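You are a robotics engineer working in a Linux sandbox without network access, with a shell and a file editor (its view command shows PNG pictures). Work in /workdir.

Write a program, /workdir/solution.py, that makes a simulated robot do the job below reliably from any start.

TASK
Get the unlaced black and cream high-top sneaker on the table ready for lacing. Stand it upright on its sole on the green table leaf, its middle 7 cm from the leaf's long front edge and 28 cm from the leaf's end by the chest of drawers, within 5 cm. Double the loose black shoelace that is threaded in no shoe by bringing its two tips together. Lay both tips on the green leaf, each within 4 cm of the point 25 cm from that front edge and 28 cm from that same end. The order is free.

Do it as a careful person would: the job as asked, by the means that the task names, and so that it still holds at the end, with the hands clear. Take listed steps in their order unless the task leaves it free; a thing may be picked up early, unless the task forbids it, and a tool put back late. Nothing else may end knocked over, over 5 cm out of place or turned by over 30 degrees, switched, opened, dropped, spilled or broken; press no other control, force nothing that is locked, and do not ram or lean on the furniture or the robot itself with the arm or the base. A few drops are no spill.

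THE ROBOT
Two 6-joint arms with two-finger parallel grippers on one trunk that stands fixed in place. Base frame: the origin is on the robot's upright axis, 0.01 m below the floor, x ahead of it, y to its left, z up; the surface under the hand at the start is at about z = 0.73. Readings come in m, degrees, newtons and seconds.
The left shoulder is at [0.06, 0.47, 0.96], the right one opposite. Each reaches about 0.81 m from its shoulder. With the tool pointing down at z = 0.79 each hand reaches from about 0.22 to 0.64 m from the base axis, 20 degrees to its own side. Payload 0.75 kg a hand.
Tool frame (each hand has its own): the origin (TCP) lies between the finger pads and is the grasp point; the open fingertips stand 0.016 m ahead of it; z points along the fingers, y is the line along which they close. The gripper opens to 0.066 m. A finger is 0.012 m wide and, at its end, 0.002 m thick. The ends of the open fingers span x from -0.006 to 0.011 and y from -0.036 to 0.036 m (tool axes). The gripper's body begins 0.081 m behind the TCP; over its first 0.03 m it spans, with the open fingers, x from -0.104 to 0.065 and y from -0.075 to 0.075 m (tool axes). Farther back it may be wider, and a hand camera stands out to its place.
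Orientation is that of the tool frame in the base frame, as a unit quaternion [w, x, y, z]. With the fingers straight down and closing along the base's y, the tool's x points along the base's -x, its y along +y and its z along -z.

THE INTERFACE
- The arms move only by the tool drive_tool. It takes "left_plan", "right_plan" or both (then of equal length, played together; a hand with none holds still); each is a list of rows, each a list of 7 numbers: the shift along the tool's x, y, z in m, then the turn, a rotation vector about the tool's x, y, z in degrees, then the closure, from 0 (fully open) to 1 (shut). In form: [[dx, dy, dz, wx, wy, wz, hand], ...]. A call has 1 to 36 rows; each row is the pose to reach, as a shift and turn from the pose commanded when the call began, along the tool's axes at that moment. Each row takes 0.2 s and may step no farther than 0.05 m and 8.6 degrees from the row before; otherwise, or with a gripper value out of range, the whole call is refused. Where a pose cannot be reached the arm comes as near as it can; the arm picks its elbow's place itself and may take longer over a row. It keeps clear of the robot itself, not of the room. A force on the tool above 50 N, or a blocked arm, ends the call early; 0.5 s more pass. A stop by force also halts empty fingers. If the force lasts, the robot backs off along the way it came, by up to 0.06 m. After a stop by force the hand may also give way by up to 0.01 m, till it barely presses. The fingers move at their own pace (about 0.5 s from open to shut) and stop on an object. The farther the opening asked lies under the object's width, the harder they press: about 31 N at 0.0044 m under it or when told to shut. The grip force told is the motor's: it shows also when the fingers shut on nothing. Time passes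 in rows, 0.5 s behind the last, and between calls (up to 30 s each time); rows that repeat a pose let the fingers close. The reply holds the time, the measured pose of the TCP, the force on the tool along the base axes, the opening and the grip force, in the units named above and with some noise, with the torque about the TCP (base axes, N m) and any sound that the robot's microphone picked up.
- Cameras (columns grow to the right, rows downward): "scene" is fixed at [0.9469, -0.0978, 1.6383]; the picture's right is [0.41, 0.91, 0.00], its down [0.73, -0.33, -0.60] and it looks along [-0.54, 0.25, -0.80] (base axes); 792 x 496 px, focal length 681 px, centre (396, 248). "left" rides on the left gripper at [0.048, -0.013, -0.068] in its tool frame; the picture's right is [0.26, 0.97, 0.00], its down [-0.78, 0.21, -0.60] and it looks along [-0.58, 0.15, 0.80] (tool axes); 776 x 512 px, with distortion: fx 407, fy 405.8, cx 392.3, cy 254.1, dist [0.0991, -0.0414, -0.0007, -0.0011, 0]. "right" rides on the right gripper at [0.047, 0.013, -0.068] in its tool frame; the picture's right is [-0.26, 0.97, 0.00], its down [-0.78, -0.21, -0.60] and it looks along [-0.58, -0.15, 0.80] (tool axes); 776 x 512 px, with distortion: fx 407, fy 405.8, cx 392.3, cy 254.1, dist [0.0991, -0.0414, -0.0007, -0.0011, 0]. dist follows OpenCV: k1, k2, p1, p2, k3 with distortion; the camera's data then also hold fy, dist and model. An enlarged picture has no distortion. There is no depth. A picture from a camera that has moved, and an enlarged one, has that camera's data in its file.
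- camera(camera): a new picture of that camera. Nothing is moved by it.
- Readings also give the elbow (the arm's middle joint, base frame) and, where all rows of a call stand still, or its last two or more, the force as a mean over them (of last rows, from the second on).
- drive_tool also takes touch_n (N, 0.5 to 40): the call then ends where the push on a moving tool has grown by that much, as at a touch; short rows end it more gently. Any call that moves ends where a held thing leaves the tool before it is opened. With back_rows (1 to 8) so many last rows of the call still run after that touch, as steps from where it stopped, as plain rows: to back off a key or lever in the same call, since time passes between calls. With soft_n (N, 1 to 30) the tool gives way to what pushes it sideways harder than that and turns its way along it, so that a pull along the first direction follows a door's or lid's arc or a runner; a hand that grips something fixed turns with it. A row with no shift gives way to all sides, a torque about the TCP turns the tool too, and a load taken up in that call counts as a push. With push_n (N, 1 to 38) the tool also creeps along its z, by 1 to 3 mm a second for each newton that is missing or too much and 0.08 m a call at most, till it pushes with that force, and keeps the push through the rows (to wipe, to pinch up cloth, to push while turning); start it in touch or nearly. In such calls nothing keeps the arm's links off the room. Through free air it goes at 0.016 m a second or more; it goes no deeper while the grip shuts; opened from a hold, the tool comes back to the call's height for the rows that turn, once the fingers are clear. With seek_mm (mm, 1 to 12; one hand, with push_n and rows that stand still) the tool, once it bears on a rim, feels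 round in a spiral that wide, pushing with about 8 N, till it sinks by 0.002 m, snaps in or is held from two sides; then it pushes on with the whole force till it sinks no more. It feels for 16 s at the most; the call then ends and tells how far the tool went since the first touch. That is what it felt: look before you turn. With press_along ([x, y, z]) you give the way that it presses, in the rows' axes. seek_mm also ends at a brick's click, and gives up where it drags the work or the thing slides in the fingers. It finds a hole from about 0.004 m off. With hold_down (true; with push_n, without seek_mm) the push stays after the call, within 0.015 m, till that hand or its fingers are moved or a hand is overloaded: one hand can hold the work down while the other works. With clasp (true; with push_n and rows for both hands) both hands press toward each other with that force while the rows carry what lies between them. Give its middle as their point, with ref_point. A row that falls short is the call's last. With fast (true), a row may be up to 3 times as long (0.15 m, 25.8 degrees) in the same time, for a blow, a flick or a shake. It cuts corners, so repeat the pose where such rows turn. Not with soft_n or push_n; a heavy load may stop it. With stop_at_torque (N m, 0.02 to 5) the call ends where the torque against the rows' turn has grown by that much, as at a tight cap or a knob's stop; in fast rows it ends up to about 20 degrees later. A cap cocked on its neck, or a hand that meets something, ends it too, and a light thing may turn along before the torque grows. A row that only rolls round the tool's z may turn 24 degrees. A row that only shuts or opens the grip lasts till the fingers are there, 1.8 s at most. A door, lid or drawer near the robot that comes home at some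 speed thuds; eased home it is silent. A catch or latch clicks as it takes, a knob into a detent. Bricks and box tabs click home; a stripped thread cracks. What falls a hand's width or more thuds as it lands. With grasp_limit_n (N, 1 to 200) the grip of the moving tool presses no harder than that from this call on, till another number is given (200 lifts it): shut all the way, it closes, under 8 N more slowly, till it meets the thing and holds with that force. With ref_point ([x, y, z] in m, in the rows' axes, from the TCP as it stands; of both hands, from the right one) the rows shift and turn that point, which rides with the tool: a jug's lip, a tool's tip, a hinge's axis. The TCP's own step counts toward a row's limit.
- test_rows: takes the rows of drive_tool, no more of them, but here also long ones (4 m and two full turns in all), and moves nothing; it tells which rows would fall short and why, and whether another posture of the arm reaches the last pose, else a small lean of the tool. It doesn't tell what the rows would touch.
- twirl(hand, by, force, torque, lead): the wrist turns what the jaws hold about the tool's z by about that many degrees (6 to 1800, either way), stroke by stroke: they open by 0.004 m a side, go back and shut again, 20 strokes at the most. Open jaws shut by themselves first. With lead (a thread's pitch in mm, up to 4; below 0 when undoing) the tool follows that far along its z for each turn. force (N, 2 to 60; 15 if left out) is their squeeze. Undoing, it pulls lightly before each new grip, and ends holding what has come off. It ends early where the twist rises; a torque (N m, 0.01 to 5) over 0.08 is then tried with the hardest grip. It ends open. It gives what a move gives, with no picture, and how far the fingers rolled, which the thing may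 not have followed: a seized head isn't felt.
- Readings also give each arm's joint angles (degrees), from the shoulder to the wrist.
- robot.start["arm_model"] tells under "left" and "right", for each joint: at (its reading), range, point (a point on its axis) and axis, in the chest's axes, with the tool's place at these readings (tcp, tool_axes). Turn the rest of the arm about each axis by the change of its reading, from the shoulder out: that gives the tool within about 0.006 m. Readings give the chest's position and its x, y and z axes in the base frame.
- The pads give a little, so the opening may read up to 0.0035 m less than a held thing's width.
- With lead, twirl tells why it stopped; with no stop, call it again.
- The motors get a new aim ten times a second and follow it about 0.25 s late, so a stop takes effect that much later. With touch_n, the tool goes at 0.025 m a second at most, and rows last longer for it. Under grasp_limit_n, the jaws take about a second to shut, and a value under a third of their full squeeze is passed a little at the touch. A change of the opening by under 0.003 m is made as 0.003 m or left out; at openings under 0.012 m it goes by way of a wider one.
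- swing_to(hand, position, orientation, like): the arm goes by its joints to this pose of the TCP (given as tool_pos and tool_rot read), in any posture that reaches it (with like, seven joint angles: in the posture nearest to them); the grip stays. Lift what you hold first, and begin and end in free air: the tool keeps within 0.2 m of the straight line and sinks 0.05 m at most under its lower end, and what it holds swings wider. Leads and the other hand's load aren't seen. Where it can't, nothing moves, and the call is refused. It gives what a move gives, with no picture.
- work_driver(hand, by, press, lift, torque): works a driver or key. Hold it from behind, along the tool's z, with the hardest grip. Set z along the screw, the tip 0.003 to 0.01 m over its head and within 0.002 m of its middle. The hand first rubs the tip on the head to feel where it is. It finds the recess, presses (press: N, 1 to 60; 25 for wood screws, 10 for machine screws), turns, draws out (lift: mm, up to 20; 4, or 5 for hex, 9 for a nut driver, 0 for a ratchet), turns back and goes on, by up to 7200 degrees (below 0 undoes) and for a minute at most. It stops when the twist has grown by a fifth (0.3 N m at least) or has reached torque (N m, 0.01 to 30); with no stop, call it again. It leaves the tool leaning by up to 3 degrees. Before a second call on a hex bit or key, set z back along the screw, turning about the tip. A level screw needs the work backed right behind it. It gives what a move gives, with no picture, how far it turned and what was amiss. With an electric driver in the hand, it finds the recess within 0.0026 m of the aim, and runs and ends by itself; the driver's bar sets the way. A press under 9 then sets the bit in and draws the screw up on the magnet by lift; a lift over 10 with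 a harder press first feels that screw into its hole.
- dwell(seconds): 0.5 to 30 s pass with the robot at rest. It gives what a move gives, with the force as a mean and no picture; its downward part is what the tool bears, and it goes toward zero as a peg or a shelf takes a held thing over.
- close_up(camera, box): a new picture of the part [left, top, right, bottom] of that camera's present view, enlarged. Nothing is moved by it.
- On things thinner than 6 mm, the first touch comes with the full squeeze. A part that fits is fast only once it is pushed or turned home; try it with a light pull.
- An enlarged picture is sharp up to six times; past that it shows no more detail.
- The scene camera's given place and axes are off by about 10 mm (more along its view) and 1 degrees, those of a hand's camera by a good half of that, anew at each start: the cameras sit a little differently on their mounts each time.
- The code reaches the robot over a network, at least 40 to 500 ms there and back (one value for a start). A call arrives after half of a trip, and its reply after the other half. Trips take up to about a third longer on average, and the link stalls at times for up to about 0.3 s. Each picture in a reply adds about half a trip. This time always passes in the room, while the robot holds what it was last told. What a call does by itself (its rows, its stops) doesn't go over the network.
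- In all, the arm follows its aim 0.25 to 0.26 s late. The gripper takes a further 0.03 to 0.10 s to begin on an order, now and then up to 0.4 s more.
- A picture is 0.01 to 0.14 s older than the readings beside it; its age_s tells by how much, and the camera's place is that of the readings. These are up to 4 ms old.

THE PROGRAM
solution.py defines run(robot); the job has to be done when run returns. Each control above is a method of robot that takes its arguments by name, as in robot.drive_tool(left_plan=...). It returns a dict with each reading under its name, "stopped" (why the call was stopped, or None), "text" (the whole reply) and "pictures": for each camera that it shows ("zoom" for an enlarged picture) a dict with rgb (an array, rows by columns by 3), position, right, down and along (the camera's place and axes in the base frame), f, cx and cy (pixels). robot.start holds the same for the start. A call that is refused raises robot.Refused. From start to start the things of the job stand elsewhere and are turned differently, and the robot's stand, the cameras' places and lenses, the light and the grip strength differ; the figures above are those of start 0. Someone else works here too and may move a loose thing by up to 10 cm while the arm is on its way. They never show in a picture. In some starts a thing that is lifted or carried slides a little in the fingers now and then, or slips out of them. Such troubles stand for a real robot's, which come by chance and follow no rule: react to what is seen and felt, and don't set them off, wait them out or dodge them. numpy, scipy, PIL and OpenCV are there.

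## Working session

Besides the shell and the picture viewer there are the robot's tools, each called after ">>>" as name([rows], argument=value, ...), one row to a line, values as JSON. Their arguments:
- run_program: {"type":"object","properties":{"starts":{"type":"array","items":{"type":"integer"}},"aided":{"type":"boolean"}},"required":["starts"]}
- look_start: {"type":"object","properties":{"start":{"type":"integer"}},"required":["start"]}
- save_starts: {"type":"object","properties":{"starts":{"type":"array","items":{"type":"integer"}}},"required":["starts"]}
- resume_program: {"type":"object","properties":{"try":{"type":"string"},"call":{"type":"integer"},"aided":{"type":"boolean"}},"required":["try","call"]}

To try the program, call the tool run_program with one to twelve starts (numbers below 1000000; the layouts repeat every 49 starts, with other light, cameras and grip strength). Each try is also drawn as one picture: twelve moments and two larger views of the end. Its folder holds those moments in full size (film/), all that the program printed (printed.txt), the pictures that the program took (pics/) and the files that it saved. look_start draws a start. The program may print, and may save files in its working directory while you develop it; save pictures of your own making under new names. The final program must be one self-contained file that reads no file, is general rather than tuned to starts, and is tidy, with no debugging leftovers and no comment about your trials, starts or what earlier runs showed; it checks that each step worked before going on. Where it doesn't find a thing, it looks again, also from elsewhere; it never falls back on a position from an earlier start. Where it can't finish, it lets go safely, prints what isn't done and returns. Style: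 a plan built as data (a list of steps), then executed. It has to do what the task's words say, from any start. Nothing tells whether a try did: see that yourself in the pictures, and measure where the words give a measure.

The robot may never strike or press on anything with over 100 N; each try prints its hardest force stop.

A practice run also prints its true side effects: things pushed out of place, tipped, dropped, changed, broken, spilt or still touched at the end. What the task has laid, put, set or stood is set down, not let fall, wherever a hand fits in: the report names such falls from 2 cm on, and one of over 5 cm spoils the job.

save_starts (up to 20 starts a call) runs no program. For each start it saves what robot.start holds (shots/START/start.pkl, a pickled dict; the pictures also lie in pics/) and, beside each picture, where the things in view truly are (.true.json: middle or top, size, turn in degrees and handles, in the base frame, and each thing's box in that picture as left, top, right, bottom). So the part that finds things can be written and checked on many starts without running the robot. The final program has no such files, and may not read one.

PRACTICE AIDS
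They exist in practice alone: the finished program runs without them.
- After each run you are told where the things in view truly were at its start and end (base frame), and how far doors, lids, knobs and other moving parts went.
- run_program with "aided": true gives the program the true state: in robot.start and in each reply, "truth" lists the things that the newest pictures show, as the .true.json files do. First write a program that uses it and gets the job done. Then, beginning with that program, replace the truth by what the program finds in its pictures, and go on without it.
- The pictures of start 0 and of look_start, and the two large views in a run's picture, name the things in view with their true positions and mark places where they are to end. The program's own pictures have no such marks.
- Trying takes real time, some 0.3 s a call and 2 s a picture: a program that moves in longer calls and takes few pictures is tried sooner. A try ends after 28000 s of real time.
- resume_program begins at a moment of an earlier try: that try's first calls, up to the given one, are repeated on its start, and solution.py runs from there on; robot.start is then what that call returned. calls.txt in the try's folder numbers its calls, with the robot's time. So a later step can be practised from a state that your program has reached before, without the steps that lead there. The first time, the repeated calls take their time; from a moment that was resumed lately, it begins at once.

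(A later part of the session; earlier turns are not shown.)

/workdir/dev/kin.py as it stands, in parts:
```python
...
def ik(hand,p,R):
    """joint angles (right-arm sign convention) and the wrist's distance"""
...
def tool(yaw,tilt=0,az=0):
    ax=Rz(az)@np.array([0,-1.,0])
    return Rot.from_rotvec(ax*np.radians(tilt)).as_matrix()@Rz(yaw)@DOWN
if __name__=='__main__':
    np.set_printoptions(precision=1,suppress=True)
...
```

```bash
cd /workdir; cat > dev/rig.py <<'E'
import numpy as np, pickle, os
from scipy.spatial.transform import Rotation as Rot
from kin import *
def quat(R):
    q=Rot.from_matrix(R).as_quat(); return [float(q[3]),float(q[0]),float(q[1]),float(q[2])]
def mat(q): return Rot.from_quat([q[1],q[2],q[3],q[0]]).as_matrix()
def like(hand,p,R):
    j,_=ik(hand,p,R); s=-1 if hand=='left' else 1
    return [float(x) for x in (s*j[0],j[1],0,j[2],s*j[3],j[4],s*j[5])]
class Rig:
    def __init__(s,robot):
        s.r=robot; s.last=dict(robot.start); s.cmd={}; s.grip={}; s.n=0
        for h in ('left','right'):
            s.cmd[h]=s.pose(h); s.grip[h]=0.0 if s.last[h+'_opening']>0.06 else 1.0
    def pose(s,h): return np.array(s.last[h+'_tool_pos']),mat(s.last[h+'_tool_rot'])
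    def note(s,r): s.last.update(r); return r
    def swing(s,h,p,R):
        p=np.array(p,float)
        r=s.note(s.r.swing_to(hand=h,position=p.tolist(),orientation=quat(R),like=like(h,p,R)))
        s.cmd[h]=(p,R); return r
    def move(s,h,p=None,R=None,grip=None,step=0.035,turn=7,hold=0,**kw):
        p0,R0=s.cmd[h]; p=p0 if p is None else np.array(p,float); R=R0 if R is None else R
        if grip is not None: s.grip[h]=grip
        d=R0.T@(p-p0); w=Rot.from_matrix(R0.T@R).as_rotvec(degrees=True)
        n=max(1,int(np.ceil(max(np.linalg.norm(d)/step,np.linalg.norm(w)/turn))))
        n=min(n,36-hold)
        rows=[[*map(float,d*k/n),*map(float,w*k/n),float(s.grip[h])] for k in list(range(1,n+1))+[n]*hold]
        r=s.note(s.r.drive_tool(**{h+'_plan':rows},**kw))
        if r['stopped']:
            q=s.pose(h)[0]; t=np.clip((q-p0)@(p-p0)/max((p-p0)@(p-p0),1e-9),0,1)
            s.cmd[h]=(p0+t*(p-p0),R0@Rot.from_rotvec(w*t,degrees=True).as_matrix())
        else: s.cmd[h]=(p,R)
        return r
    def snap(s,cam,tag='',box=None):
        r=s.r.camera(camera=cam) if box is None else s.r.close_up(camera=cam,box=box)
        pic=list(r['pictures'].values())[0]
        s.truth=r.get('truth')
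        rec={'cam':cam,'tag':tag,'pic':pic,'truth':r.get('truth'),'read':{k:v for k,v in s.last.items() if k.startswith(('left_','right_'))}}
        pickle.dump(rec,open(f'v{s.n:02d}_{cam}.pkl','wb')); s.n+=1
        return pic
E
cat > solution.py <<'E'
import sys; sys.path.insert(0,'/workdir/dev')
from rig import *
def run(robot):
    g=Rig(robot)
    for h in ('left','right'):
        p,R=g.cmd[h]; g.move(h,[p[0],p[1],1.08])
    poses={'right':[((0.2,-0.15,1.15),0,0,0),((0.36,-0.15,1.15),-115,35,45),((0.4,-0.1,1.12),-115,50,45),((0.3,-0.25,1.17),-125,35,40),((0.42,-0.3,1.13),-90,35,90)],
           'left':[((0.2,0.2,1.15),0,0,0),((0.36,0.2,1.15),115,35,-45),((0.4,0.12,1.12),115,50,-45),((0.42,0.35,1.13),90,35,-90)]}
    g.swing('left',(0.3,0.4,1.1),tool(0))
    for h in ('right','left'):
        for p,yaw,tilt,az in poses[h]:
            R=tool(yaw,tilt,az)
            r=g.swing(h,p,R); print(h,p,like(h,np.array(p),R),r['stopped'],r['time_s'],r[h+'_tool_pos'],r[h+'_joint angles'])
            g.snap(h)
        g.swing(h,(0.3,-0.4 if h=='right' else 0.4,1.1),tool(-90 if h=='right' else 90))
    g.snap('scene')
E
cat > dev/show.py <<'E'
import sys,glob,pickle,cv2,numpy as np
def tile(ims,cols,name,scale=1.0):
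    h=max(i.shape[0] for i in ims); w=max(i.shape[1] for i in ims)
    ims=[cv2.copyMakeBorder(i if i.ndim==3 else cv2.cvtColor(i,cv2.COLOR_GRAY2BGR),0,h-i.shape[0],0,w-i.shape[1],0) for i in ims]
    while len(ims)%cols: ims.append(ims[0]*0)
    im=np.vstack([np.hstack(ims[i:i+cols]) for i in range(0,len(ims),cols)])
    if scale!=1: im=cv2.resize(im,None,fx=scale,fy=scale,interpolation=cv2.INTER_AREA)
    cv2.imwrite(name,im)
def load(run):
    d=glob.glob(f'/workdir/runs/{run}*')[0]
    return [pickle.load(open(f,'rb')) for f in sorted(glob.glob(d+'/v*.pkl'))]
if __name__=='__main__':
    V=load(sys.argv[1]); cols=int(sys.argv[2]); sc=float(sys.argv[3])
    idx=[int(a) for a in sys.argv[4:]] or range(len(V))
    ims=[]
    for i in idx:
        im=V[i]['pic']['rgb'][:,:,::-1].copy(); cv2.putText(im,f"{i} {V[i]['cam']} {V[i]['tag']}",(5,25),0,0.8,(0,255,255),2); ims.append(im)
    tile(ims,cols,'/workdir/dev/out/a.png',sc)
E
```

```text
(no output)
```

>>> run_program(starts=[27], aided=true)

```text
start 27: the program ran to its end; ended at 30 s after 24 calls; force stops 0; side effects: none; picture: runs/006_start27/film.png
truly, at the start (base frame, m): high-top sneaker middle [0.54, -0.025, 0.799], turned -74.0 degrees; table front leaf top [0.351, 0.378, 0.723], turned -93.0 degrees; lace tip middle [0.425, 0.328, 0.725], turned -73.0 degrees; lace tip middle [0.424, -0.172, 0.725], turned -64.0 degrees; left-foot high-top tongue middle [0.541, -0.029, 0.812], turned to -0.6 degrees (shut -14.0, open 5.0); brass wire brush middle [0.632, 0.384, 0.737], turned 8.0 degrees; brass wire brush middle [0.635, 0.365, 0.728], turned 5.0 degrees; scrubbing brush middle [0.634, 0.426, 0.741], turned 6.0 degrees; steel wire brush middle [0.635, 0.4, 0.728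], turned 7.0 degrees; toothbrush middle [0.613, 0.474, 0.762], turned 7.0 degrees; shoelace middle [0.625, 0.126, 0.734]; plastic tub middle [0.641, 0.511, 0.746], turned -89.0 degrees
truly, at the end (base frame, m): high-top sneaker middle [0.54, -0.025, 0.799], turned -74.0 degrees; table front leaf top [0.351, 0.378, 0.723], turned -93.0 degrees; lace tip middle [0.425, 0.328, 0.725], turned -73.0 degrees; lace tip middle [0.424, -0.172, 0.725], turned -64.0 degrees
truly, parts that move: left-foot high-top tongue turns from -14 (shut) to 5 (open) degrees: -0.6 at the start, -0.6 to -0.6 on the way, -0.6 at the end
right (0.2, -0.15, 1.15) [66.37062226934319, 0.6389469709258453, 0.0, 71.75763570779368, 6.3611093629270335e-15, 107.60341732128049, 66.3706222693432] None 5.5 [0.205, -0.1428, 1.1385] [66.1, 3.0, 0.0, 71.2, 0.0, 107.5, 66.0]
right (0.36, -0.15, 1.15) [47.50167571670562, -6.045886157816367, 0.0, 86.60275962586431, -1.5897676533325815, 64.4773687527694, 162.7348037147601] None 8.4 [0.3623, -0.1451, 1.1349] [47.7, -4.0, 0.0, 86.5, -1.7, 64.7, 162.5]
right (0.4, -0.1, 1.12) [48.47994158000868, -1.9453640379790595, 0.0, 94.47976025548928, -4.370826265563815, 37.59832004623048, 165.70401786725276] None 10.5 [0.4003, -0.1019, 1.1189] [48.3, -1.7, 0.0, 94.1, -4.1, 38.5, 165.2]
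right (0.3, -0.25, 1.17) [43.8748042603731, -26.198427399689663, 0.0, 101.0887687865274, -2.3612090803149623, 70.18676668669835, 168.97639116496336] None 12.7 [0.304, -0.2454, 1.1627] [44.1, -24.7, 0.0, 101.1, -2.6, 69.7, 168.7]
right (0.42, -0.3, 1.13) [8.73062924385635, 1.2061083799288088, 0.0, 82.05566352252545, 34.538282320901, 90.553056998711, 100.99878264308303] None 15.1 [0.4187, -0.3, 1.1243] [9.1, 1.4, 0.0, 82.7, 33.8, 90.4, 101.4]
left (0.2, 0.2, 1.15) [62.59242456218159, -8.256489782181218, 0.0, 81.88996239388872, -0.0, 106.36652738829251, 62.592424562181584] None 19.4 [0.201, 0.2013, 1.1464] [62.3, -8.2, 0.0, 82.6, 0.1, 106.1, 62.3]
left (0.36, 0.2, 1.15) [40.792259820671845, -12.624622824087949, 0.0, 93.41561108041527, 2.6768476917539004, 64.30608519898372, 155.38991322899625] None 22.1 [0.3628, 0.1966, 1.1373] [41.0, -11.0, 0.0, 93.6, 2.4, 64.3, 155.2]
left (0.4, 0.12, 1.12) [46.21030291502224, -4.70967312233911, 0.0, 97.63590377324988, -1.5374505028419796, 37.08998824522761, 162.0045505276338] None 24.3 [0.4006, 0.1217, 1.1178] [46.1, -4.4, 0.0, 97.3, -1.8, 37.9, 162.2]
left (0.42, 0.35, 1.13) [0.8410277447342417, 0.3845472359999338, 0.0, 83.0540896422224, 35.142328712971924, 94.8897306073621, 94.4603358058597] None 26.9 [0.4192, 0.3504, 1.1246] [1.1, 0.5, 0.0, 83.8, 34.5, 94.5, 94.6]
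```

```bash
cd /workdir; python3 dev/show.py 006 3 0.8 0 1 2 3 4 5 6 7 8
```

```text
(no output)
```

View /workdir/dev/out/a.png

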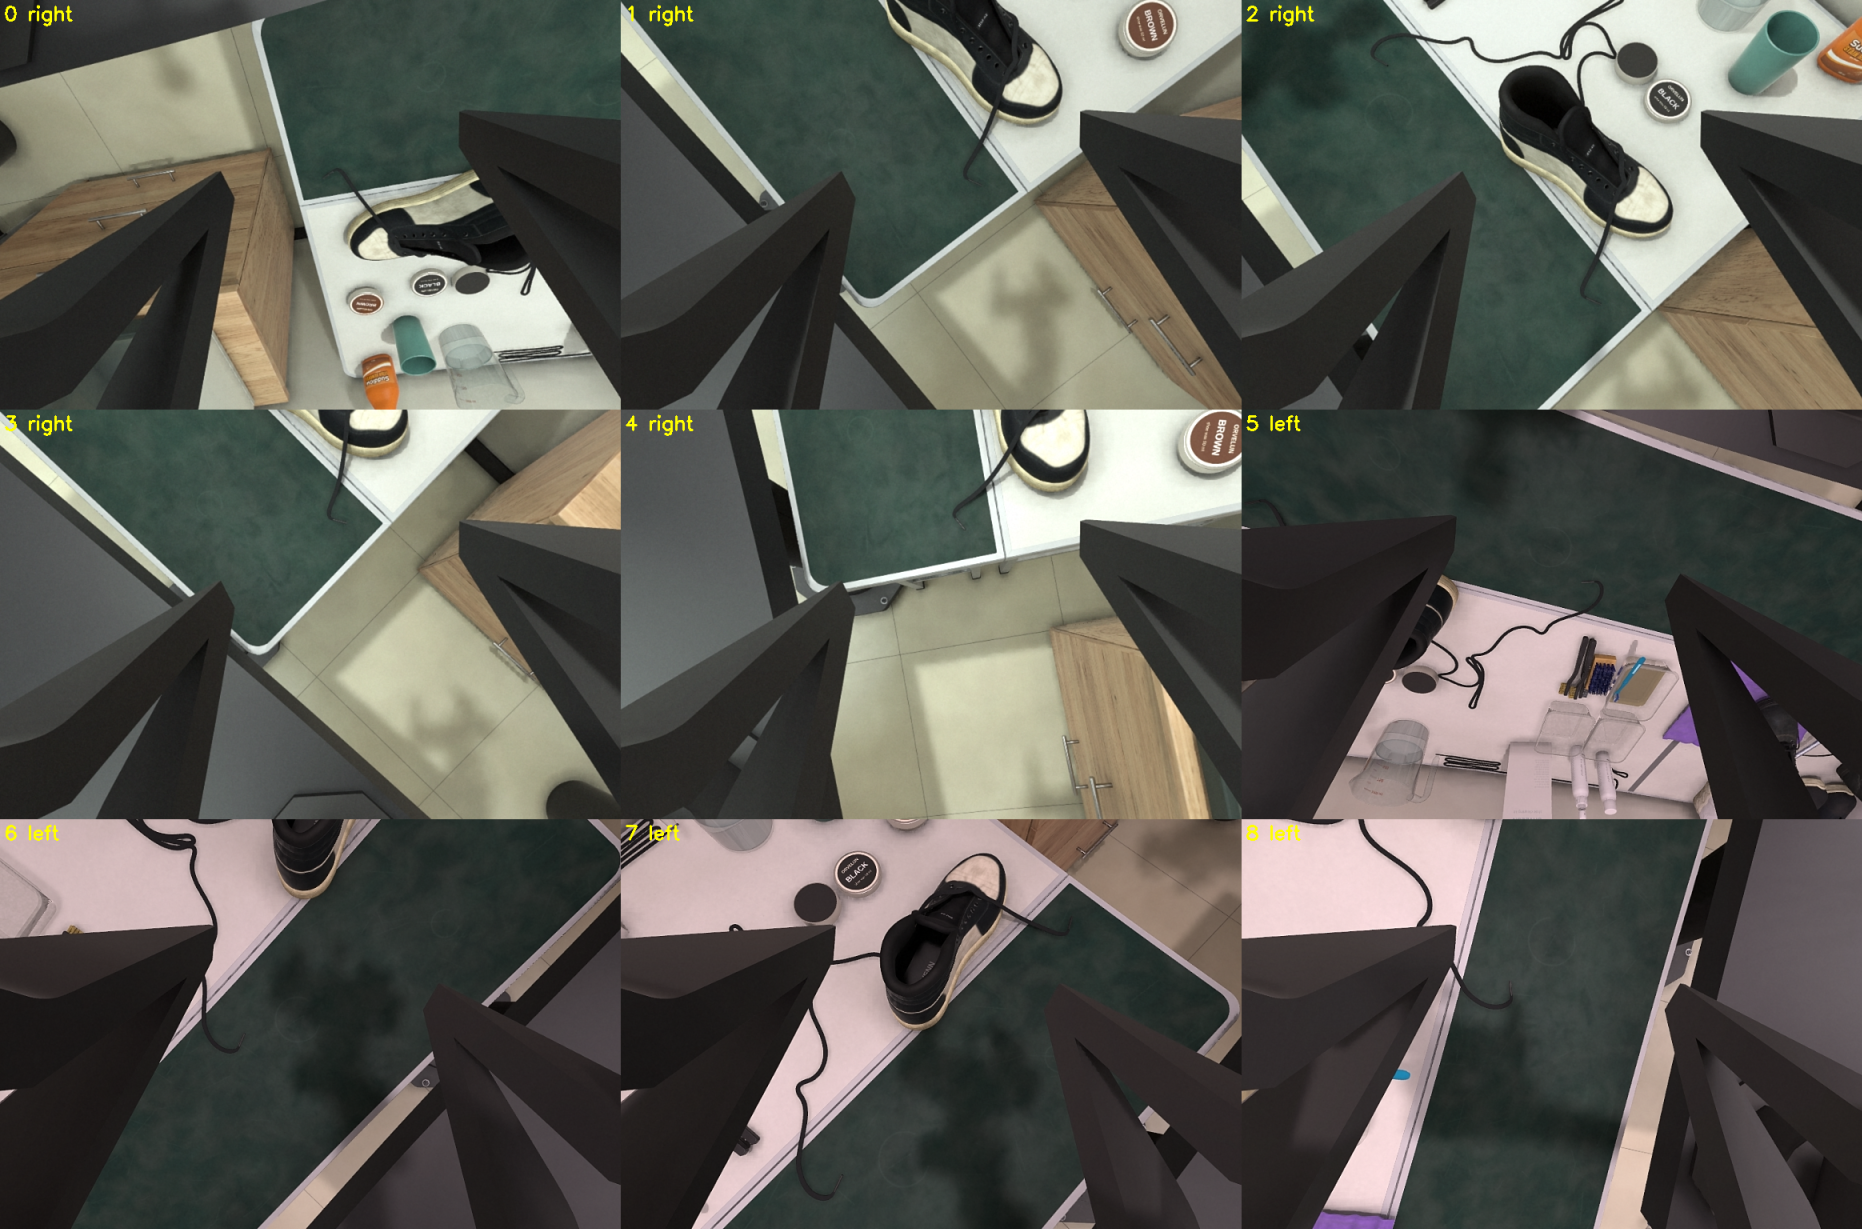

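```bash
cd /workdir; cat > solution.py <<'E'
import sys; sys.path.insert(0,'/workdir/dev')
from rig import *
def run(robot):
    g=Rig(robot)
    for h in ('left','right'):
        p,R=g.cmd[h]; g.move(h,[p[0],p[1],1.08])
    def go(h,p,yaw,tilt,az,swing=False):
        s=1 if h=='right' else -1
        (g.swing if swing else g.move)(h,(p[0],s*p[1],p[2]),tool(s*yaw,tilt,s*az))
    park=((0.33,-0.36,1.15),-135,35,25)
    for h in ('left','right'): go(h,*park,swing=True)
    for h in ('right','left'):
        for pose in (((0.36,-0.13,1.17),-115,38,45),((0.42,-0.08,1.17),-115,52,45)):
            go(h,*pose); g.snap(h)
        go(h,*park)
    g.snap('scene')
E
```

```text
(no output)
```

>>> run_program(starts=[0,1,3,4,6,9,17,20,28,33,40,45], aided=true)

```text
start 0: the program ran to its end; ended at 24 s after 15 calls; force stops 0; side effects: none; picture: runs/007_start0/film.png
truly, at the start (base frame, m): high-top sneaker middle [0.531, 0.126, 0.805], turned -8.0 degrees; table front leaf top [0.327, 0.387, 0.73], turned -86.0 degrees; lace tip middle [0.468, 0.337, 0.731], turned 79.0 degrees; lace tip middle [0.487, -0.075, 0.731], turned 134.0 degrees; left-foot high-top tongue middle [0.534, 0.125, 0.818], turned to -0.6 degrees (shut -14.0, open 5.0); brass wire brush middle [0.611, 0.41, 0.734], turned 12.0 degrees; brass wire brush middle [0.606, 0.428, 0.743], turned 15.0 degrees; steel wire brush middle [0.607, 0.445, 0.734], turned 14.0 degrees; scrubbing brush middle [0.602, 0.471, 0.747], turned 13.0 degrees; shoelace middle [0.682, 0.176, 0.731]; toothbrush middle [0.576, 0.516, 0.768], turned 14.0 degrees; plastic tub middle [0.598, 0.555, 0.752], turned -82.0 degrees
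truly, at the end (base frame, m): high-top sneaker middle [0.531, 0.126, 0.805], turned -8.0 degrees; table front leaf top [0.327, 0.387, 0.73], turned -86.0 degrees; lace tip middle [0.468, 0.337, 0.731], turned 79.0 degrees; lace tip middle [0.487, -0.075, 0.731], turned 134.0 degrees; left-foot high-top tongue middle [0.534, 0.125, 0.818], turned to -0.6 degrees (shut -14.0, open 5.0)
truly, parts that move: left-foot high-top tongue turns from -14 (shut) to 5 (open) degrees: -0.6 at the start, -0.6 to -0.6 on the way, -0.6 at the end

start 1: the program ran to its end; ended at 22 s after 15 calls; force stops 0; side effects: none; picture: runs/007_start1/film.png
truly, at the start (base frame, m): high-top sneaker middle [0.56, -0.091, 0.792], turned 172.0 degrees; table front leaf top [0.407, 0.32, 0.717], turned -93.0 degrees; lace tip middle [0.468, 0.153, 0.718], turned -178.0 degrees; lace tip middle [0.43, -0.234, 0.718], turned 157.0 degrees; left-foot high-top tongue middle [0.556, -0.091, 0.805], turned to -0.6 degrees (shut -14.0, open 5.0); shoelace middle [0.694, 0.045, 0.718]; brass wire brush middle [0.691, 0.308, 0.721], turned 5.0 degrees; brass wire brush middle [0.689, 0.326, 0.73], turned 8.0 degrees; steel wire brush middle [0.692, 0.342, 0.721], turned 7.0 degrees; scrubbing brush middle [0.69, 0.369, 0.734], turned 6.0 degrees
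truly, at the end (base frame, m): high-top sneaker middle [0.56, -0.091, 0.792], turned 172.0 degrees; table front leaf top [0.407, 0.32, 0.717], turned -93.0 degrees; lace tip middle [0.468, 0.153, 0.718], turned -178.0 degrees; lace tip middle [0.43, -0.234, 0.718], turned 157.0 degrees
truly, parts that move: left-foot high-top tongue turns from -14 (shut) to 5 (open) degrees: -0.6 at the start, -0.6 to -0.6 on the way, -0.6 at the end

start 3: the program ran to its end; ended at 21 s after 15 calls; force stops 0; side effects: none; picture: runs/007_start3/film.png
truly, at the start (base frame, m): high-top sneaker middle [0.477, -0.152, 0.797], turned 86.0 degrees; table front leaf top [0.315, 0.334, 0.722], turned -92.0 degrees; lace tip middle [0.373, 0.271, 0.723], turned 142.0 degrees; lace tip middle [0.327, -0.242, 0.723], turned 144.0 degrees; left-foot high-top tongue middle [0.477, -0.149, 0.81], turned to -0.6 degrees (shut -14.0, open 5.0); shoelace middle [0.392, -0.002, 0.715]; brass wire brush middle [0.599, 0.327, 0.726], turned 6.0 degrees; brass wire brush middle [0.596, 0.345, 0.735], turned 9.0 degrees; steel wire brush middle [0.599, 0.362, 0.726], turned 8.0 degrees; scrubbing brush middle [0.597, 0.388, 0.739], turned 7.0 degrees; tin lid middle [0.725, -0.195, 0.736], turned -112.0 degrees; shoe wax tin middle [0.725, -0.195, 0.73], turned -112.0 degrees; tin lid middle [0.705, -0.058, 0.727], turned -92.0 degrees; shoe wax tin middle [0.711, 0.025, 0.73], turned -82.0 degrees; toothbrush middle [0.576, 0.435, 0.76], turned 8.0 degrees
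truly, at the end (base frame, m): high-top sneaker middle [0.477, -0.152, 0.797], turned 86.0 degrees; table front leaf top [0.315, 0.334, 0.722], turned -92.0 degrees; lace tip middle [0.373, 0.271, 0.723], turned 142.0 degrees; lace tip middle [0.327, -0.242, 0.723], turned 144.0 degrees; left-foot high-top tongue middle [0.477, -0.149, 0.81], turned to -0.6 degrees (shut -14.0, open 5.0)
truly, parts that move: left-foot high-top tongue turns from -14 (shut) to 5 (open) degrees: -0.6 at the start, -0.6 to -0.6 on the way, -0.6 at the end

start 4: the program ran to its end; ended at 18 s after 15 calls; force stops 0; side effects: none; picture: runs/007_start4/film.png
truly, at the start (base frame, m): high-top sneaker middle [0.55, -0.131, 0.789], turned 93.0 degrees; table front leaf top [0.371, 0.324, 0.714], turned -94.0 degrees; lace tip middle [0.38, 0.231, 0.715], turned -68.0 degrees; lace tip middle [0.37, -0.251, 0.715], turned -48.0 degrees; shoelace middle [0.386, 0.04, 0.715]; left-foot high-top tongue middle [0.55, -0.127, 0.802], turned to -0.6 degrees (shut -14.0, open 5.0)
truly, at the end (base frame, m): high-top sneaker middle [0.55, -0.131, 0.789], turned 93.0 degrees; table front leaf top [0.371, 0.324, 0.714], turned -94.0 degrees; lace tip middle [0.38, 0.231, 0.715], turned -68.0 degrees; lace tip middle [0.37, -0.251, 0.715], turned -48.0 degrees
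truly, parts that move: left-foot high-top tongue turns from -14 (shut) to 5 (open) degrees: -0.6 at the start, -0.6 to -0.6 on the way, -0.6 at the end

start 6: the program ran to its end; ended at 19 s after 15 calls; force stops 0; side effects: none; picture: runs/007_start6/film.png
truly, at the start (base frame, m): high-top sneaker middle [0.544, -0.109, 0.796], turned -99.0 degrees; table front leaf top [0.318, 0.322, 0.721], turned -94.0 degrees; lace tip middle [0.453, 0.211, 0.722], turned 119.0 degrees; lace tip middle [0.375, -0.174, 0.722], turned 95.0 degrees; left-foot high-top tongue middle [0.543, -0.112, 0.809], turned to -0.6 degrees (shut -14.0, open 5.0); tin lid middle [0.707, -0.223, 0.735], turned -114.0 degrees; shoe wax tin middle [0.707, -0.223, 0.729], turned -114.0 degrees; tin lid middle [0.692, -0.085, 0.726], turned -94.0 degrees; shoelace middle [0.612, 0.068, 0.722]; shoe wax tin middle [0.702, -0.002, 0.729], turned -84.0 degrees; brass wire brush middle [0.599, 0.322, 0.734], turned 7.0 degrees; brass wire brush middle [0.602, 0.304, 0.725], turned 4.0 degrees; steel wire brush middle [0.603, 0.339, 0.725], turned 6.0 degrees; scrubbing brush middle [0.602, 0.365, 0.738], turned 5.0 degrees; brush pot middle [0.827, -0.146, 0.771], turned -94.0 degrees
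truly, at the end (base frame, m): high-top sneaker middle [0.544, -0.109, 0.796], turned -99.0 degrees; table front leaf top [0.318, 0.322, 0.721], turned -94.0 degrees; lace tip middle [0.453, 0.211, 0.722], turned 119.0 degrees; lace tip middle [0.375, -0.174, 0.722], turned 95.0 degrees
truly, parts that move: left-foot high-top tongue turns from -14 (shut) to 5 (open) degrees: -0.6 at the start, -0.6 to -0.6 on the way, -0.6 at the end

start 9: the program ran to its end; ended at 20 s after 15 calls; force stops 0; side effects: none; picture: runs/007_start9/film.png
truly, at the start (base frame, m): high-top sneaker middle [0.552, -0.092, 0.8], turned -59.0 degrees; table front leaf top [0.356, 0.382, 0.724], turned -92.0 degrees; lace tip middle [0.467, 0.295, 0.726], turned -62.0 degrees; shoe dryer door middle [0.653, -0.626, 0.892], turned to 0.0 degrees (shut 0.0, open 110.0); dryer start button middle [0.655, -0.798, 0.897], slid to -0.0 (shut 0.0, open 0.004); shoelace middle [0.624, 0.146, 0.726]; left-foot high-top tongue middle [0.554, -0.095, 0.813], turned to -0.6 degrees (shut -14.0, open 5.0); brass wire brush middle [0.64, 0.374, 0.729], turned 6.0 degrees; brass wire brush middle [0.637, 0.393, 0.738], turned 9.0 degrees; steel wire brush middle [0.64, 0.409, 0.729], turned 8.0 degrees; scrubbing brush middle [0.638, 0.435, 0.742], turned 7.0 degrees; toothbrush middle [0.617, 0.483, 0.763], turned 8.0 degrees
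truly, at the end (base frame, m): high-top sneaker middle [0.552, -0.092, 0.8], turned -59.0 degrees; table front leaf top [0.356, 0.382, 0.724], turned -92.0 degrees; lace tip middle [0.467, 0.295, 0.726], turned -62.0 degrees; lace tip middle [0.366, -0.14, 0.726], turned -47.0 degrees
truly, parts that move: shoe dryer door turns from 0 (shut) to 110 (open) degrees: 0 at the start, 0 to 0 on the way, 0 at the end; dryer start button slides from 0 (shut) to 4 (open) mm: -0 at the start, -0 to -0 on the way, -0 at the end; left-foot high-top tongue turns from -14 (shut) to 5 (open) degrees: -0.6 at the start, -0.6 to -0.6 on the way, -0.6 at the end

start 17: the program ran to its end; ended at 24 s after 15 calls; force stops 0; side effects: none; picture: runs/007_start17/film.png
truly, at the start (base frame, m): high-top sneaker middle [0.603, 0.145, 0.8], turned 128.0 degrees; table front leaf top [0.192, 0.198, 0.725], turned -48.0 degrees; lace tip middle [0.54, -0.077, 0.726], turned -52.0 degrees; bottle cap middle [0.495, 0.729, 0.856], turned -58.0 degrees; spray button middle [0.54, 0.669, 0.884], slid to -0.0 (shut 0.0, open 0.006); shoe cleaner bottle middle [0.495, 0.729, 0.791], turned -58.0 degrees; plastic tub middle [0.426, 0.626, 0.747], turned -46.0 degrees; lace tip middle [0.447, 0.781, 0.726], turned -113.0 degrees; freshener spray bottle middle [0.54, 0.669, 0.798], turned -63.0 degrees; sneaker middle [0.093, 0.83, 0.774], turned -100.0 degrees; plastic tub middle [0.305, 0.496, 0.747], turned -45.0 degrees; microfibre cloth middle [0.098, 0.747, 0.726], its own corners [[-0.125, 0.766, 0.723], [0.097, 0.518, 0.727], [0.326, 0.729, 0.727], [0.095, 0.979, 0.726]], 97% lying open; carton lid middle [0.641, 0.596, 0.936], turned to -0.0 degrees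 (shut 0.0, open 150.0); tied lace loop middle [0.281, 1.031, 0.802]; toothbrush middle [0.311, 0.451, 0.763], turned 52.0 degrees; plastic tub middle [0.511, 0.54, 0.747], turned -43.0 degrees
truly, at the end (base frame, m): high-top sneaker middle [0.603, 0.145, 0.8], turned 128.0 degrees; table front leaf top [0.192, 0.198, 0.725], turned -48.0 degrees; lace tip middle [0.314, 0.195, 0.726], turned -2.0 degrees; lace tip middle [0.54, -0.077, 0.726], turned -52.0 degrees; toothbrush middle [0.311, 0.451, 0.763], turned 52.0 degrees; scrubbing brush middle [0.359, 0.431, 0.742], turned 51.0 degrees; brass wire brush middle [0.388, 0.4, 0.738], turned 52.0 degrees; steel wire brush middle [0.379, 0.413, 0.729], turned 51.0 degrees; brass wire brush middle [0.403, 0.389, 0.729], turned 50.0 degrees; plastic tub middle [0.305, 0.496, 0.747], turned -45.0 degrees; carton lid middle [0.641, 0.596, 0.936], turned to -0.0 degrees (shut 0.0, open 150.0)
truly, parts that move: spray button slides from 0 (shut) to 6 (open) mm: -0 at the start, -0 to -0 on the way, -0 at the end; carton lid turns from 0 (shut) to 150 (open) degrees: -0 at the start, -0 to -0 on the way, -0 at the end; left-foot high-top tongue turns from -14 (shut) to 5 (open) degrees: -0.6 at the start, -0.6 to -0.6 on the way, -0.6 at the end

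start 20: the program ran to its end; ended at 21 s after 15 calls; force stops 0; side effects: none; picture: runs/007_start20/film.png
truly, at the start (base frame, m): high-top sneaker middle [0.542, 0.073, 0.794], turned 145.0 degrees; table front leaf top [0.34, 0.346, 0.718], turned -87.0 degrees; lace tip middle [0.397, 0.194, 0.72], turned 111.0 degrees; lace tip middle [0.394, -0.203, 0.72], turned 82.0 degrees; left-foot high-top tongue middle [0.539, 0.075, 0.807], turned to -0.6 degrees (shut -14.0, open 5.0); shoelace middle [0.621, 0.079, 0.72]; brass wire brush middle [0.62, 0.378, 0.732], turned 13.0 degrees; brass wire brush middle [0.624, 0.36, 0.723], turned 11.0 degrees; steel wire brush middle [0.621, 0.394, 0.723], turned 12.0 degrees; scrubbing brush middle [0.617, 0.42, 0.736], turned 12.0 degrees
truly, at the end (base frame, m): high-top sneaker middle [0.542, 0.073, 0.794], turned 145.0 degrees; table front leaf top [0.34, 0.346, 0.718], turned -87.0 degrees; lace tip middle [0.397, 0.194, 0.72], turned 111.0 degrees; lace tip middle [0.394, -0.203, 0.72], turned 82.0 degrees
truly, parts that move: left-foot high-top tongue turns from -14 (shut) to 5 (open) degrees: -0.6 at the start, -0.6 to -0.6 on the way, -0.6 at the end

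start 28: the program ran to its end; ended at 21 s after 15 calls; force stops 0; side effects: none; picture: runs/007_start28/film.png
truly, at the start (base frame, m): high-top sneaker middle [0.561, -0.023, 0.796], turned 108.0 degrees; table front leaf top [0.294, 0.339, 0.72], turned -85.0 degrees; lace tip middle [0.406, 0.227, 0.722], turned -43.0 degrees; lace tip middle [0.497, -0.179, 0.722], turned 11.0 degrees; left-foot high-top tongue middle [0.559, -0.019, 0.809], turned to -0.6 degrees (shut -14.0, open 5.0); shoelace middle [0.63, 0.147, 0.729]; tin lid middle [0.729, -0.002, 0.726], turned -85.0 degrees; tin lid middle [0.766, -0.136, 0.735], turned -105.0 degrees; shoe wax tin middle [0.766, -0.136, 0.729], turned -105.0 degrees
truly, at the end (base frame, m): high-top sneaker middle [0.561, -0.023, 0.796], turned 108.0 degrees; table front leaf top [0.294, 0.339, 0.72], turned -85.0 degrees; lace tip middle [0.406, 0.227, 0.722], turned -43.0 degrees; lace tip middle [0.497, -0.179, 0.722], turned 11.0 degrees
truly, parts that move: left-foot high-top tongue turns from -14 (shut) to 5 (open) degrees: -0.6 at the start, -0.6 to -0.6 on the way, -0.6 at the end

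start 33: the program ran to its end; ended at 19 s after 15 calls; force stops 0; side effects: none; picture: runs/007_start33/film.png
truly, at the start (base frame, m): high-top sneaker middle [0.566, -0.038, 0.799], turned -29.0 degrees; table front leaf top [0.364, 0.323, 0.723], turned -87.0 degrees; lace tip middle [0.461, 0.253, 0.725], turned 59.0 degrees; lace tip middle [0.423, -0.239, 0.725], turned -73.0 degrees; shoelace middle [0.429, 0.042, 0.725]; left-foot high-top tongue middle [0.569, -0.04, 0.812], turned to -0.6 degrees (shut -14.0, open 5.0); brass wire brush middle [0.643, 0.356, 0.737], turned 13.0 degrees; brass wire brush middle [0.648, 0.338, 0.728], turned 11.0 degrees; scrubbing brush middle [0.641, 0.399, 0.741], turned 12.0 degrees; steel wire brush middle [0.645, 0.373, 0.728], turned 12.0 degrees; toothbrush middle [0.616, 0.444, 0.762], turned 12.0 degrees
truly, at the end (base frame, m): high-top sneaker middle [0.566, -0.038, 0.799], turned -29.0 degrees; table front leaf top [0.364, 0.323, 0.723], turned -87.0 degrees; lace tip middle [0.461, 0.253, 0.725], turned 59.0 degrees; lace tip middle [0.423, -0.239, 0.725], turned -73.0 degrees
truly, parts that move: left-foot high-top tongue turns from -14 (shut) to 5 (open) degrees: -0.6 at the start, -0.6 to -0.6 on the way, -0.6 at the end

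start 40: the program ran to its end; ended at 19 s after 15 calls; force stops 0; side effects: none; picture: runs/007_start40/film.png
truly, at the start (base frame, m): high-top sneaker middle [0.589, -0.099, 0.795], turned 88.0 degrees; table front leaf top [0.372, 0.313, 0.72], turned -93.0 degrees; lace tip middle [0.44, 0.094, 0.721], turned 28.0 degrees; lace tip middle [0.41, -0.164, 0.721], turned 128.0 degrees; left-foot high-top tongue middle [0.59, -0.095, 0.808], turned to -0.6 degrees (shut -14.0, open 5.0)
truly, at the end (base frame, m): high-top sneaker middle [0.589, -0.099, 0.795], turned 88.0 degrees; table front leaf top [0.372, 0.313, 0.72], turned -93.0 degrees; lace tip middle [0.44, 0.094, 0.721], turned 28.0 degrees; lace tip middle [0.41, -0.164, 0.721], turned 128.0 degrees
truly, parts that move: left-foot high-top tongue turns from -14 (shut) to 5 (open) degrees: -0.6 at the start, -0.6 to -0.6 on the way, -0.6 at the end

start 45: the program ran to its end; ended at 21 s after 15 calls; force stops 0; side effects: none; picture: runs/007_start45/film.png
truly, at the start (base frame, m): high-top sneaker middle [0.506, -0.013, 0.791], turned 85.0 degrees; table front leaf top [0.274, 0.376, 0.715], turned -86.0 degrees; shoe dryer door middle [0.667, -0.599, 0.883], turned to 0.0 degrees (shut 0.0, open 110.0); brass wire brush middle [0.553, 0.413, 0.729], turned 14.0 degrees; brass wire brush middle [0.558, 0.396, 0.72], turned 12.0 degrees; scrubbing brush middle [0.55, 0.456, 0.733], turned 13.0 degrees; steel wire brush middle [0.554, 0.43, 0.72], turned 13.0 degrees; toothbrush middle [0.524, 0.501, 0.754], turned 13.0 degrees; shoelace middle [0.398, 0.103, 0.715]; plastic tub middle [0.547, 0.541, 0.738], turned -83.0 degrees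; left-foot high-top tongue middle [0.507, -0.01, 0.804], turned to -0.6 degrees (shut -14.0, open 5.0); plastic tub middle [0.737, 0.448, 0.738], turned -81.0 degrees; shoe wax tin middle [0.698, 0.105, 0.724], turned -76.0 degrees; carton lid middle [0.873, 0.412, 0.919], turned to -0.0 degrees (shut 0.0, open 150.0); plastic tub middle [0.723, 0.568, 0.738], turned -84.0 degrees; shoe dryer middle [0.865, -0.615, 0.879], turned -86.0 degrees
truly, at the end (base frame, m): high-top sneaker middle [0.506, -0.013, 0.791], turned 85.0 degrees; table front leaf top [0.274, 0.376, 0.715], turned -86.0 degrees; lace tip middle [0.424, -0.179, 0.717], turned 38.0 degrees
truly, parts that move: shoe dryer door turns from 0 (shut) to 110 (open) degrees: 0 at the start, 0 to 0 on the way, 0 at the end; left-foot high-top tongue turns from -14 (shut) to 5 (open) degrees: -0.6 at the start, -0.6 to -0.6 on the way, -0.6 at the end; carton lid turns from 0 (shut) to 150 (open) degrees: -0 at the start, -0 to -0 on the way, -0 at the end
```

```bash
cd /workdir; python3 - <<'E'
import sys; sys.path.insert(0,'dev')
from show import *
ims=[]
for s in [0,1,3,4,6,9,17,20,28,33,40,45]:
    V=load(f'007_start{s}/')
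    for i in (1,3):
        im=V[i]['pic']['rgb'][:,:,::-1].copy(); cv2.putText(im,f"{s}",(5,35),0,1.2,(0,255,255),2); ims.append(im)
tile(ims,4,'dev/out/a.png',0.62)
E
```

```text
Traceback (most recent call last):
  File "<stdin>", line 7, in <module>
IndexError: list index out of range
```

View /workdir/dev/out/a.png

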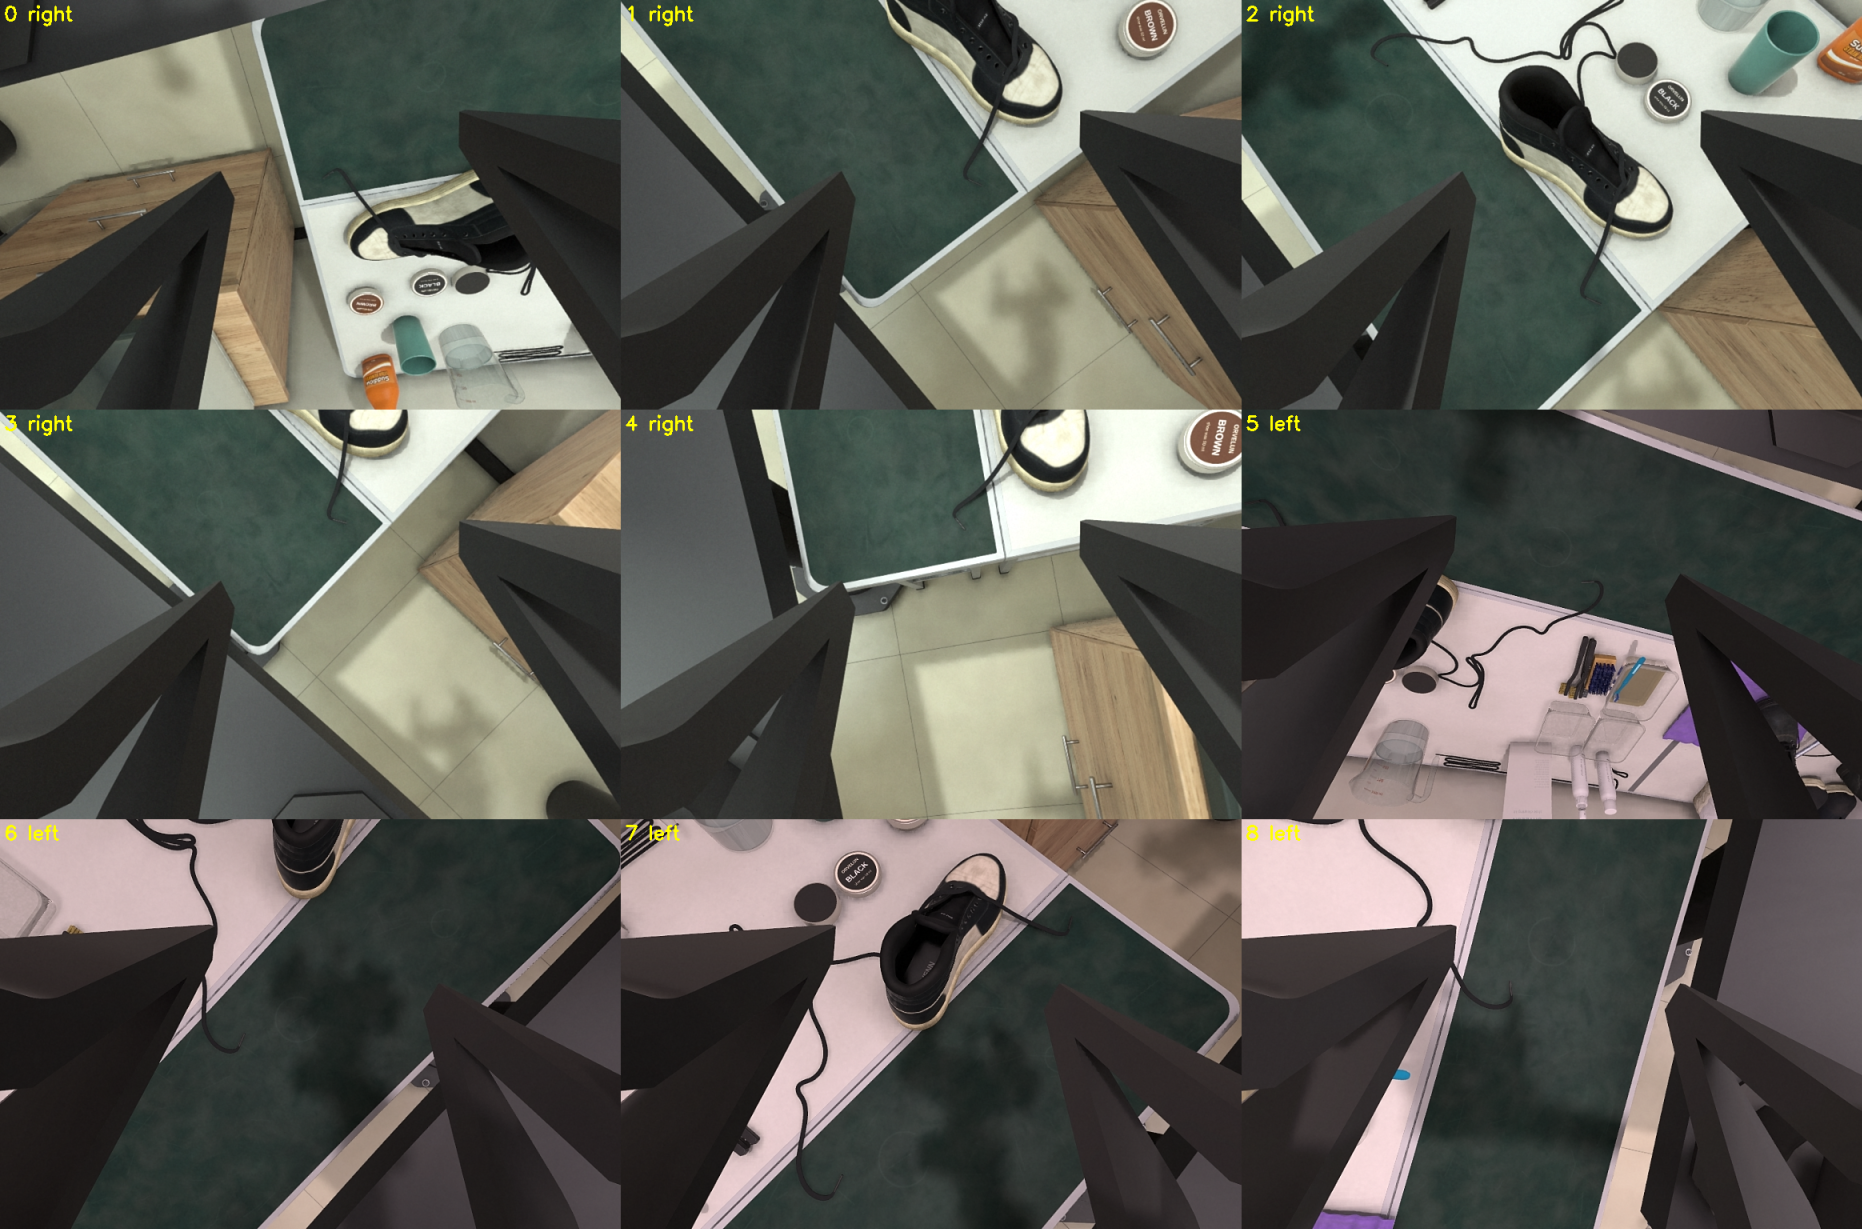

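```bash
cd /workdir; sed -i "s#d=glob.glob(f'/workdir/runs/{run}\*')\[0\]#d=(glob.glob(f'/workdir/runs/{run}') or glob.glob(f'/workdir/runs/{run}*'))[0]#" dev/show.py; python3 - <<'E'
import sys; sys.path.insert(0,'dev')
from show import *
ims=[]
for s in [0,1,3,4,6,9,17,20,28,33,40,45]:
    V=load(f'007_start{s}')
    for i in (1,3):
        im=V[i]['pic']['rgb'][:,:,::-1].copy(); cv2.putText(im,f"{s}",(5,35),0,1.2,(0,255,255),2); ims.append(im)
tile(ims,4,'dev/out/a.png',0.62)
E
```

```text
(no output)
```

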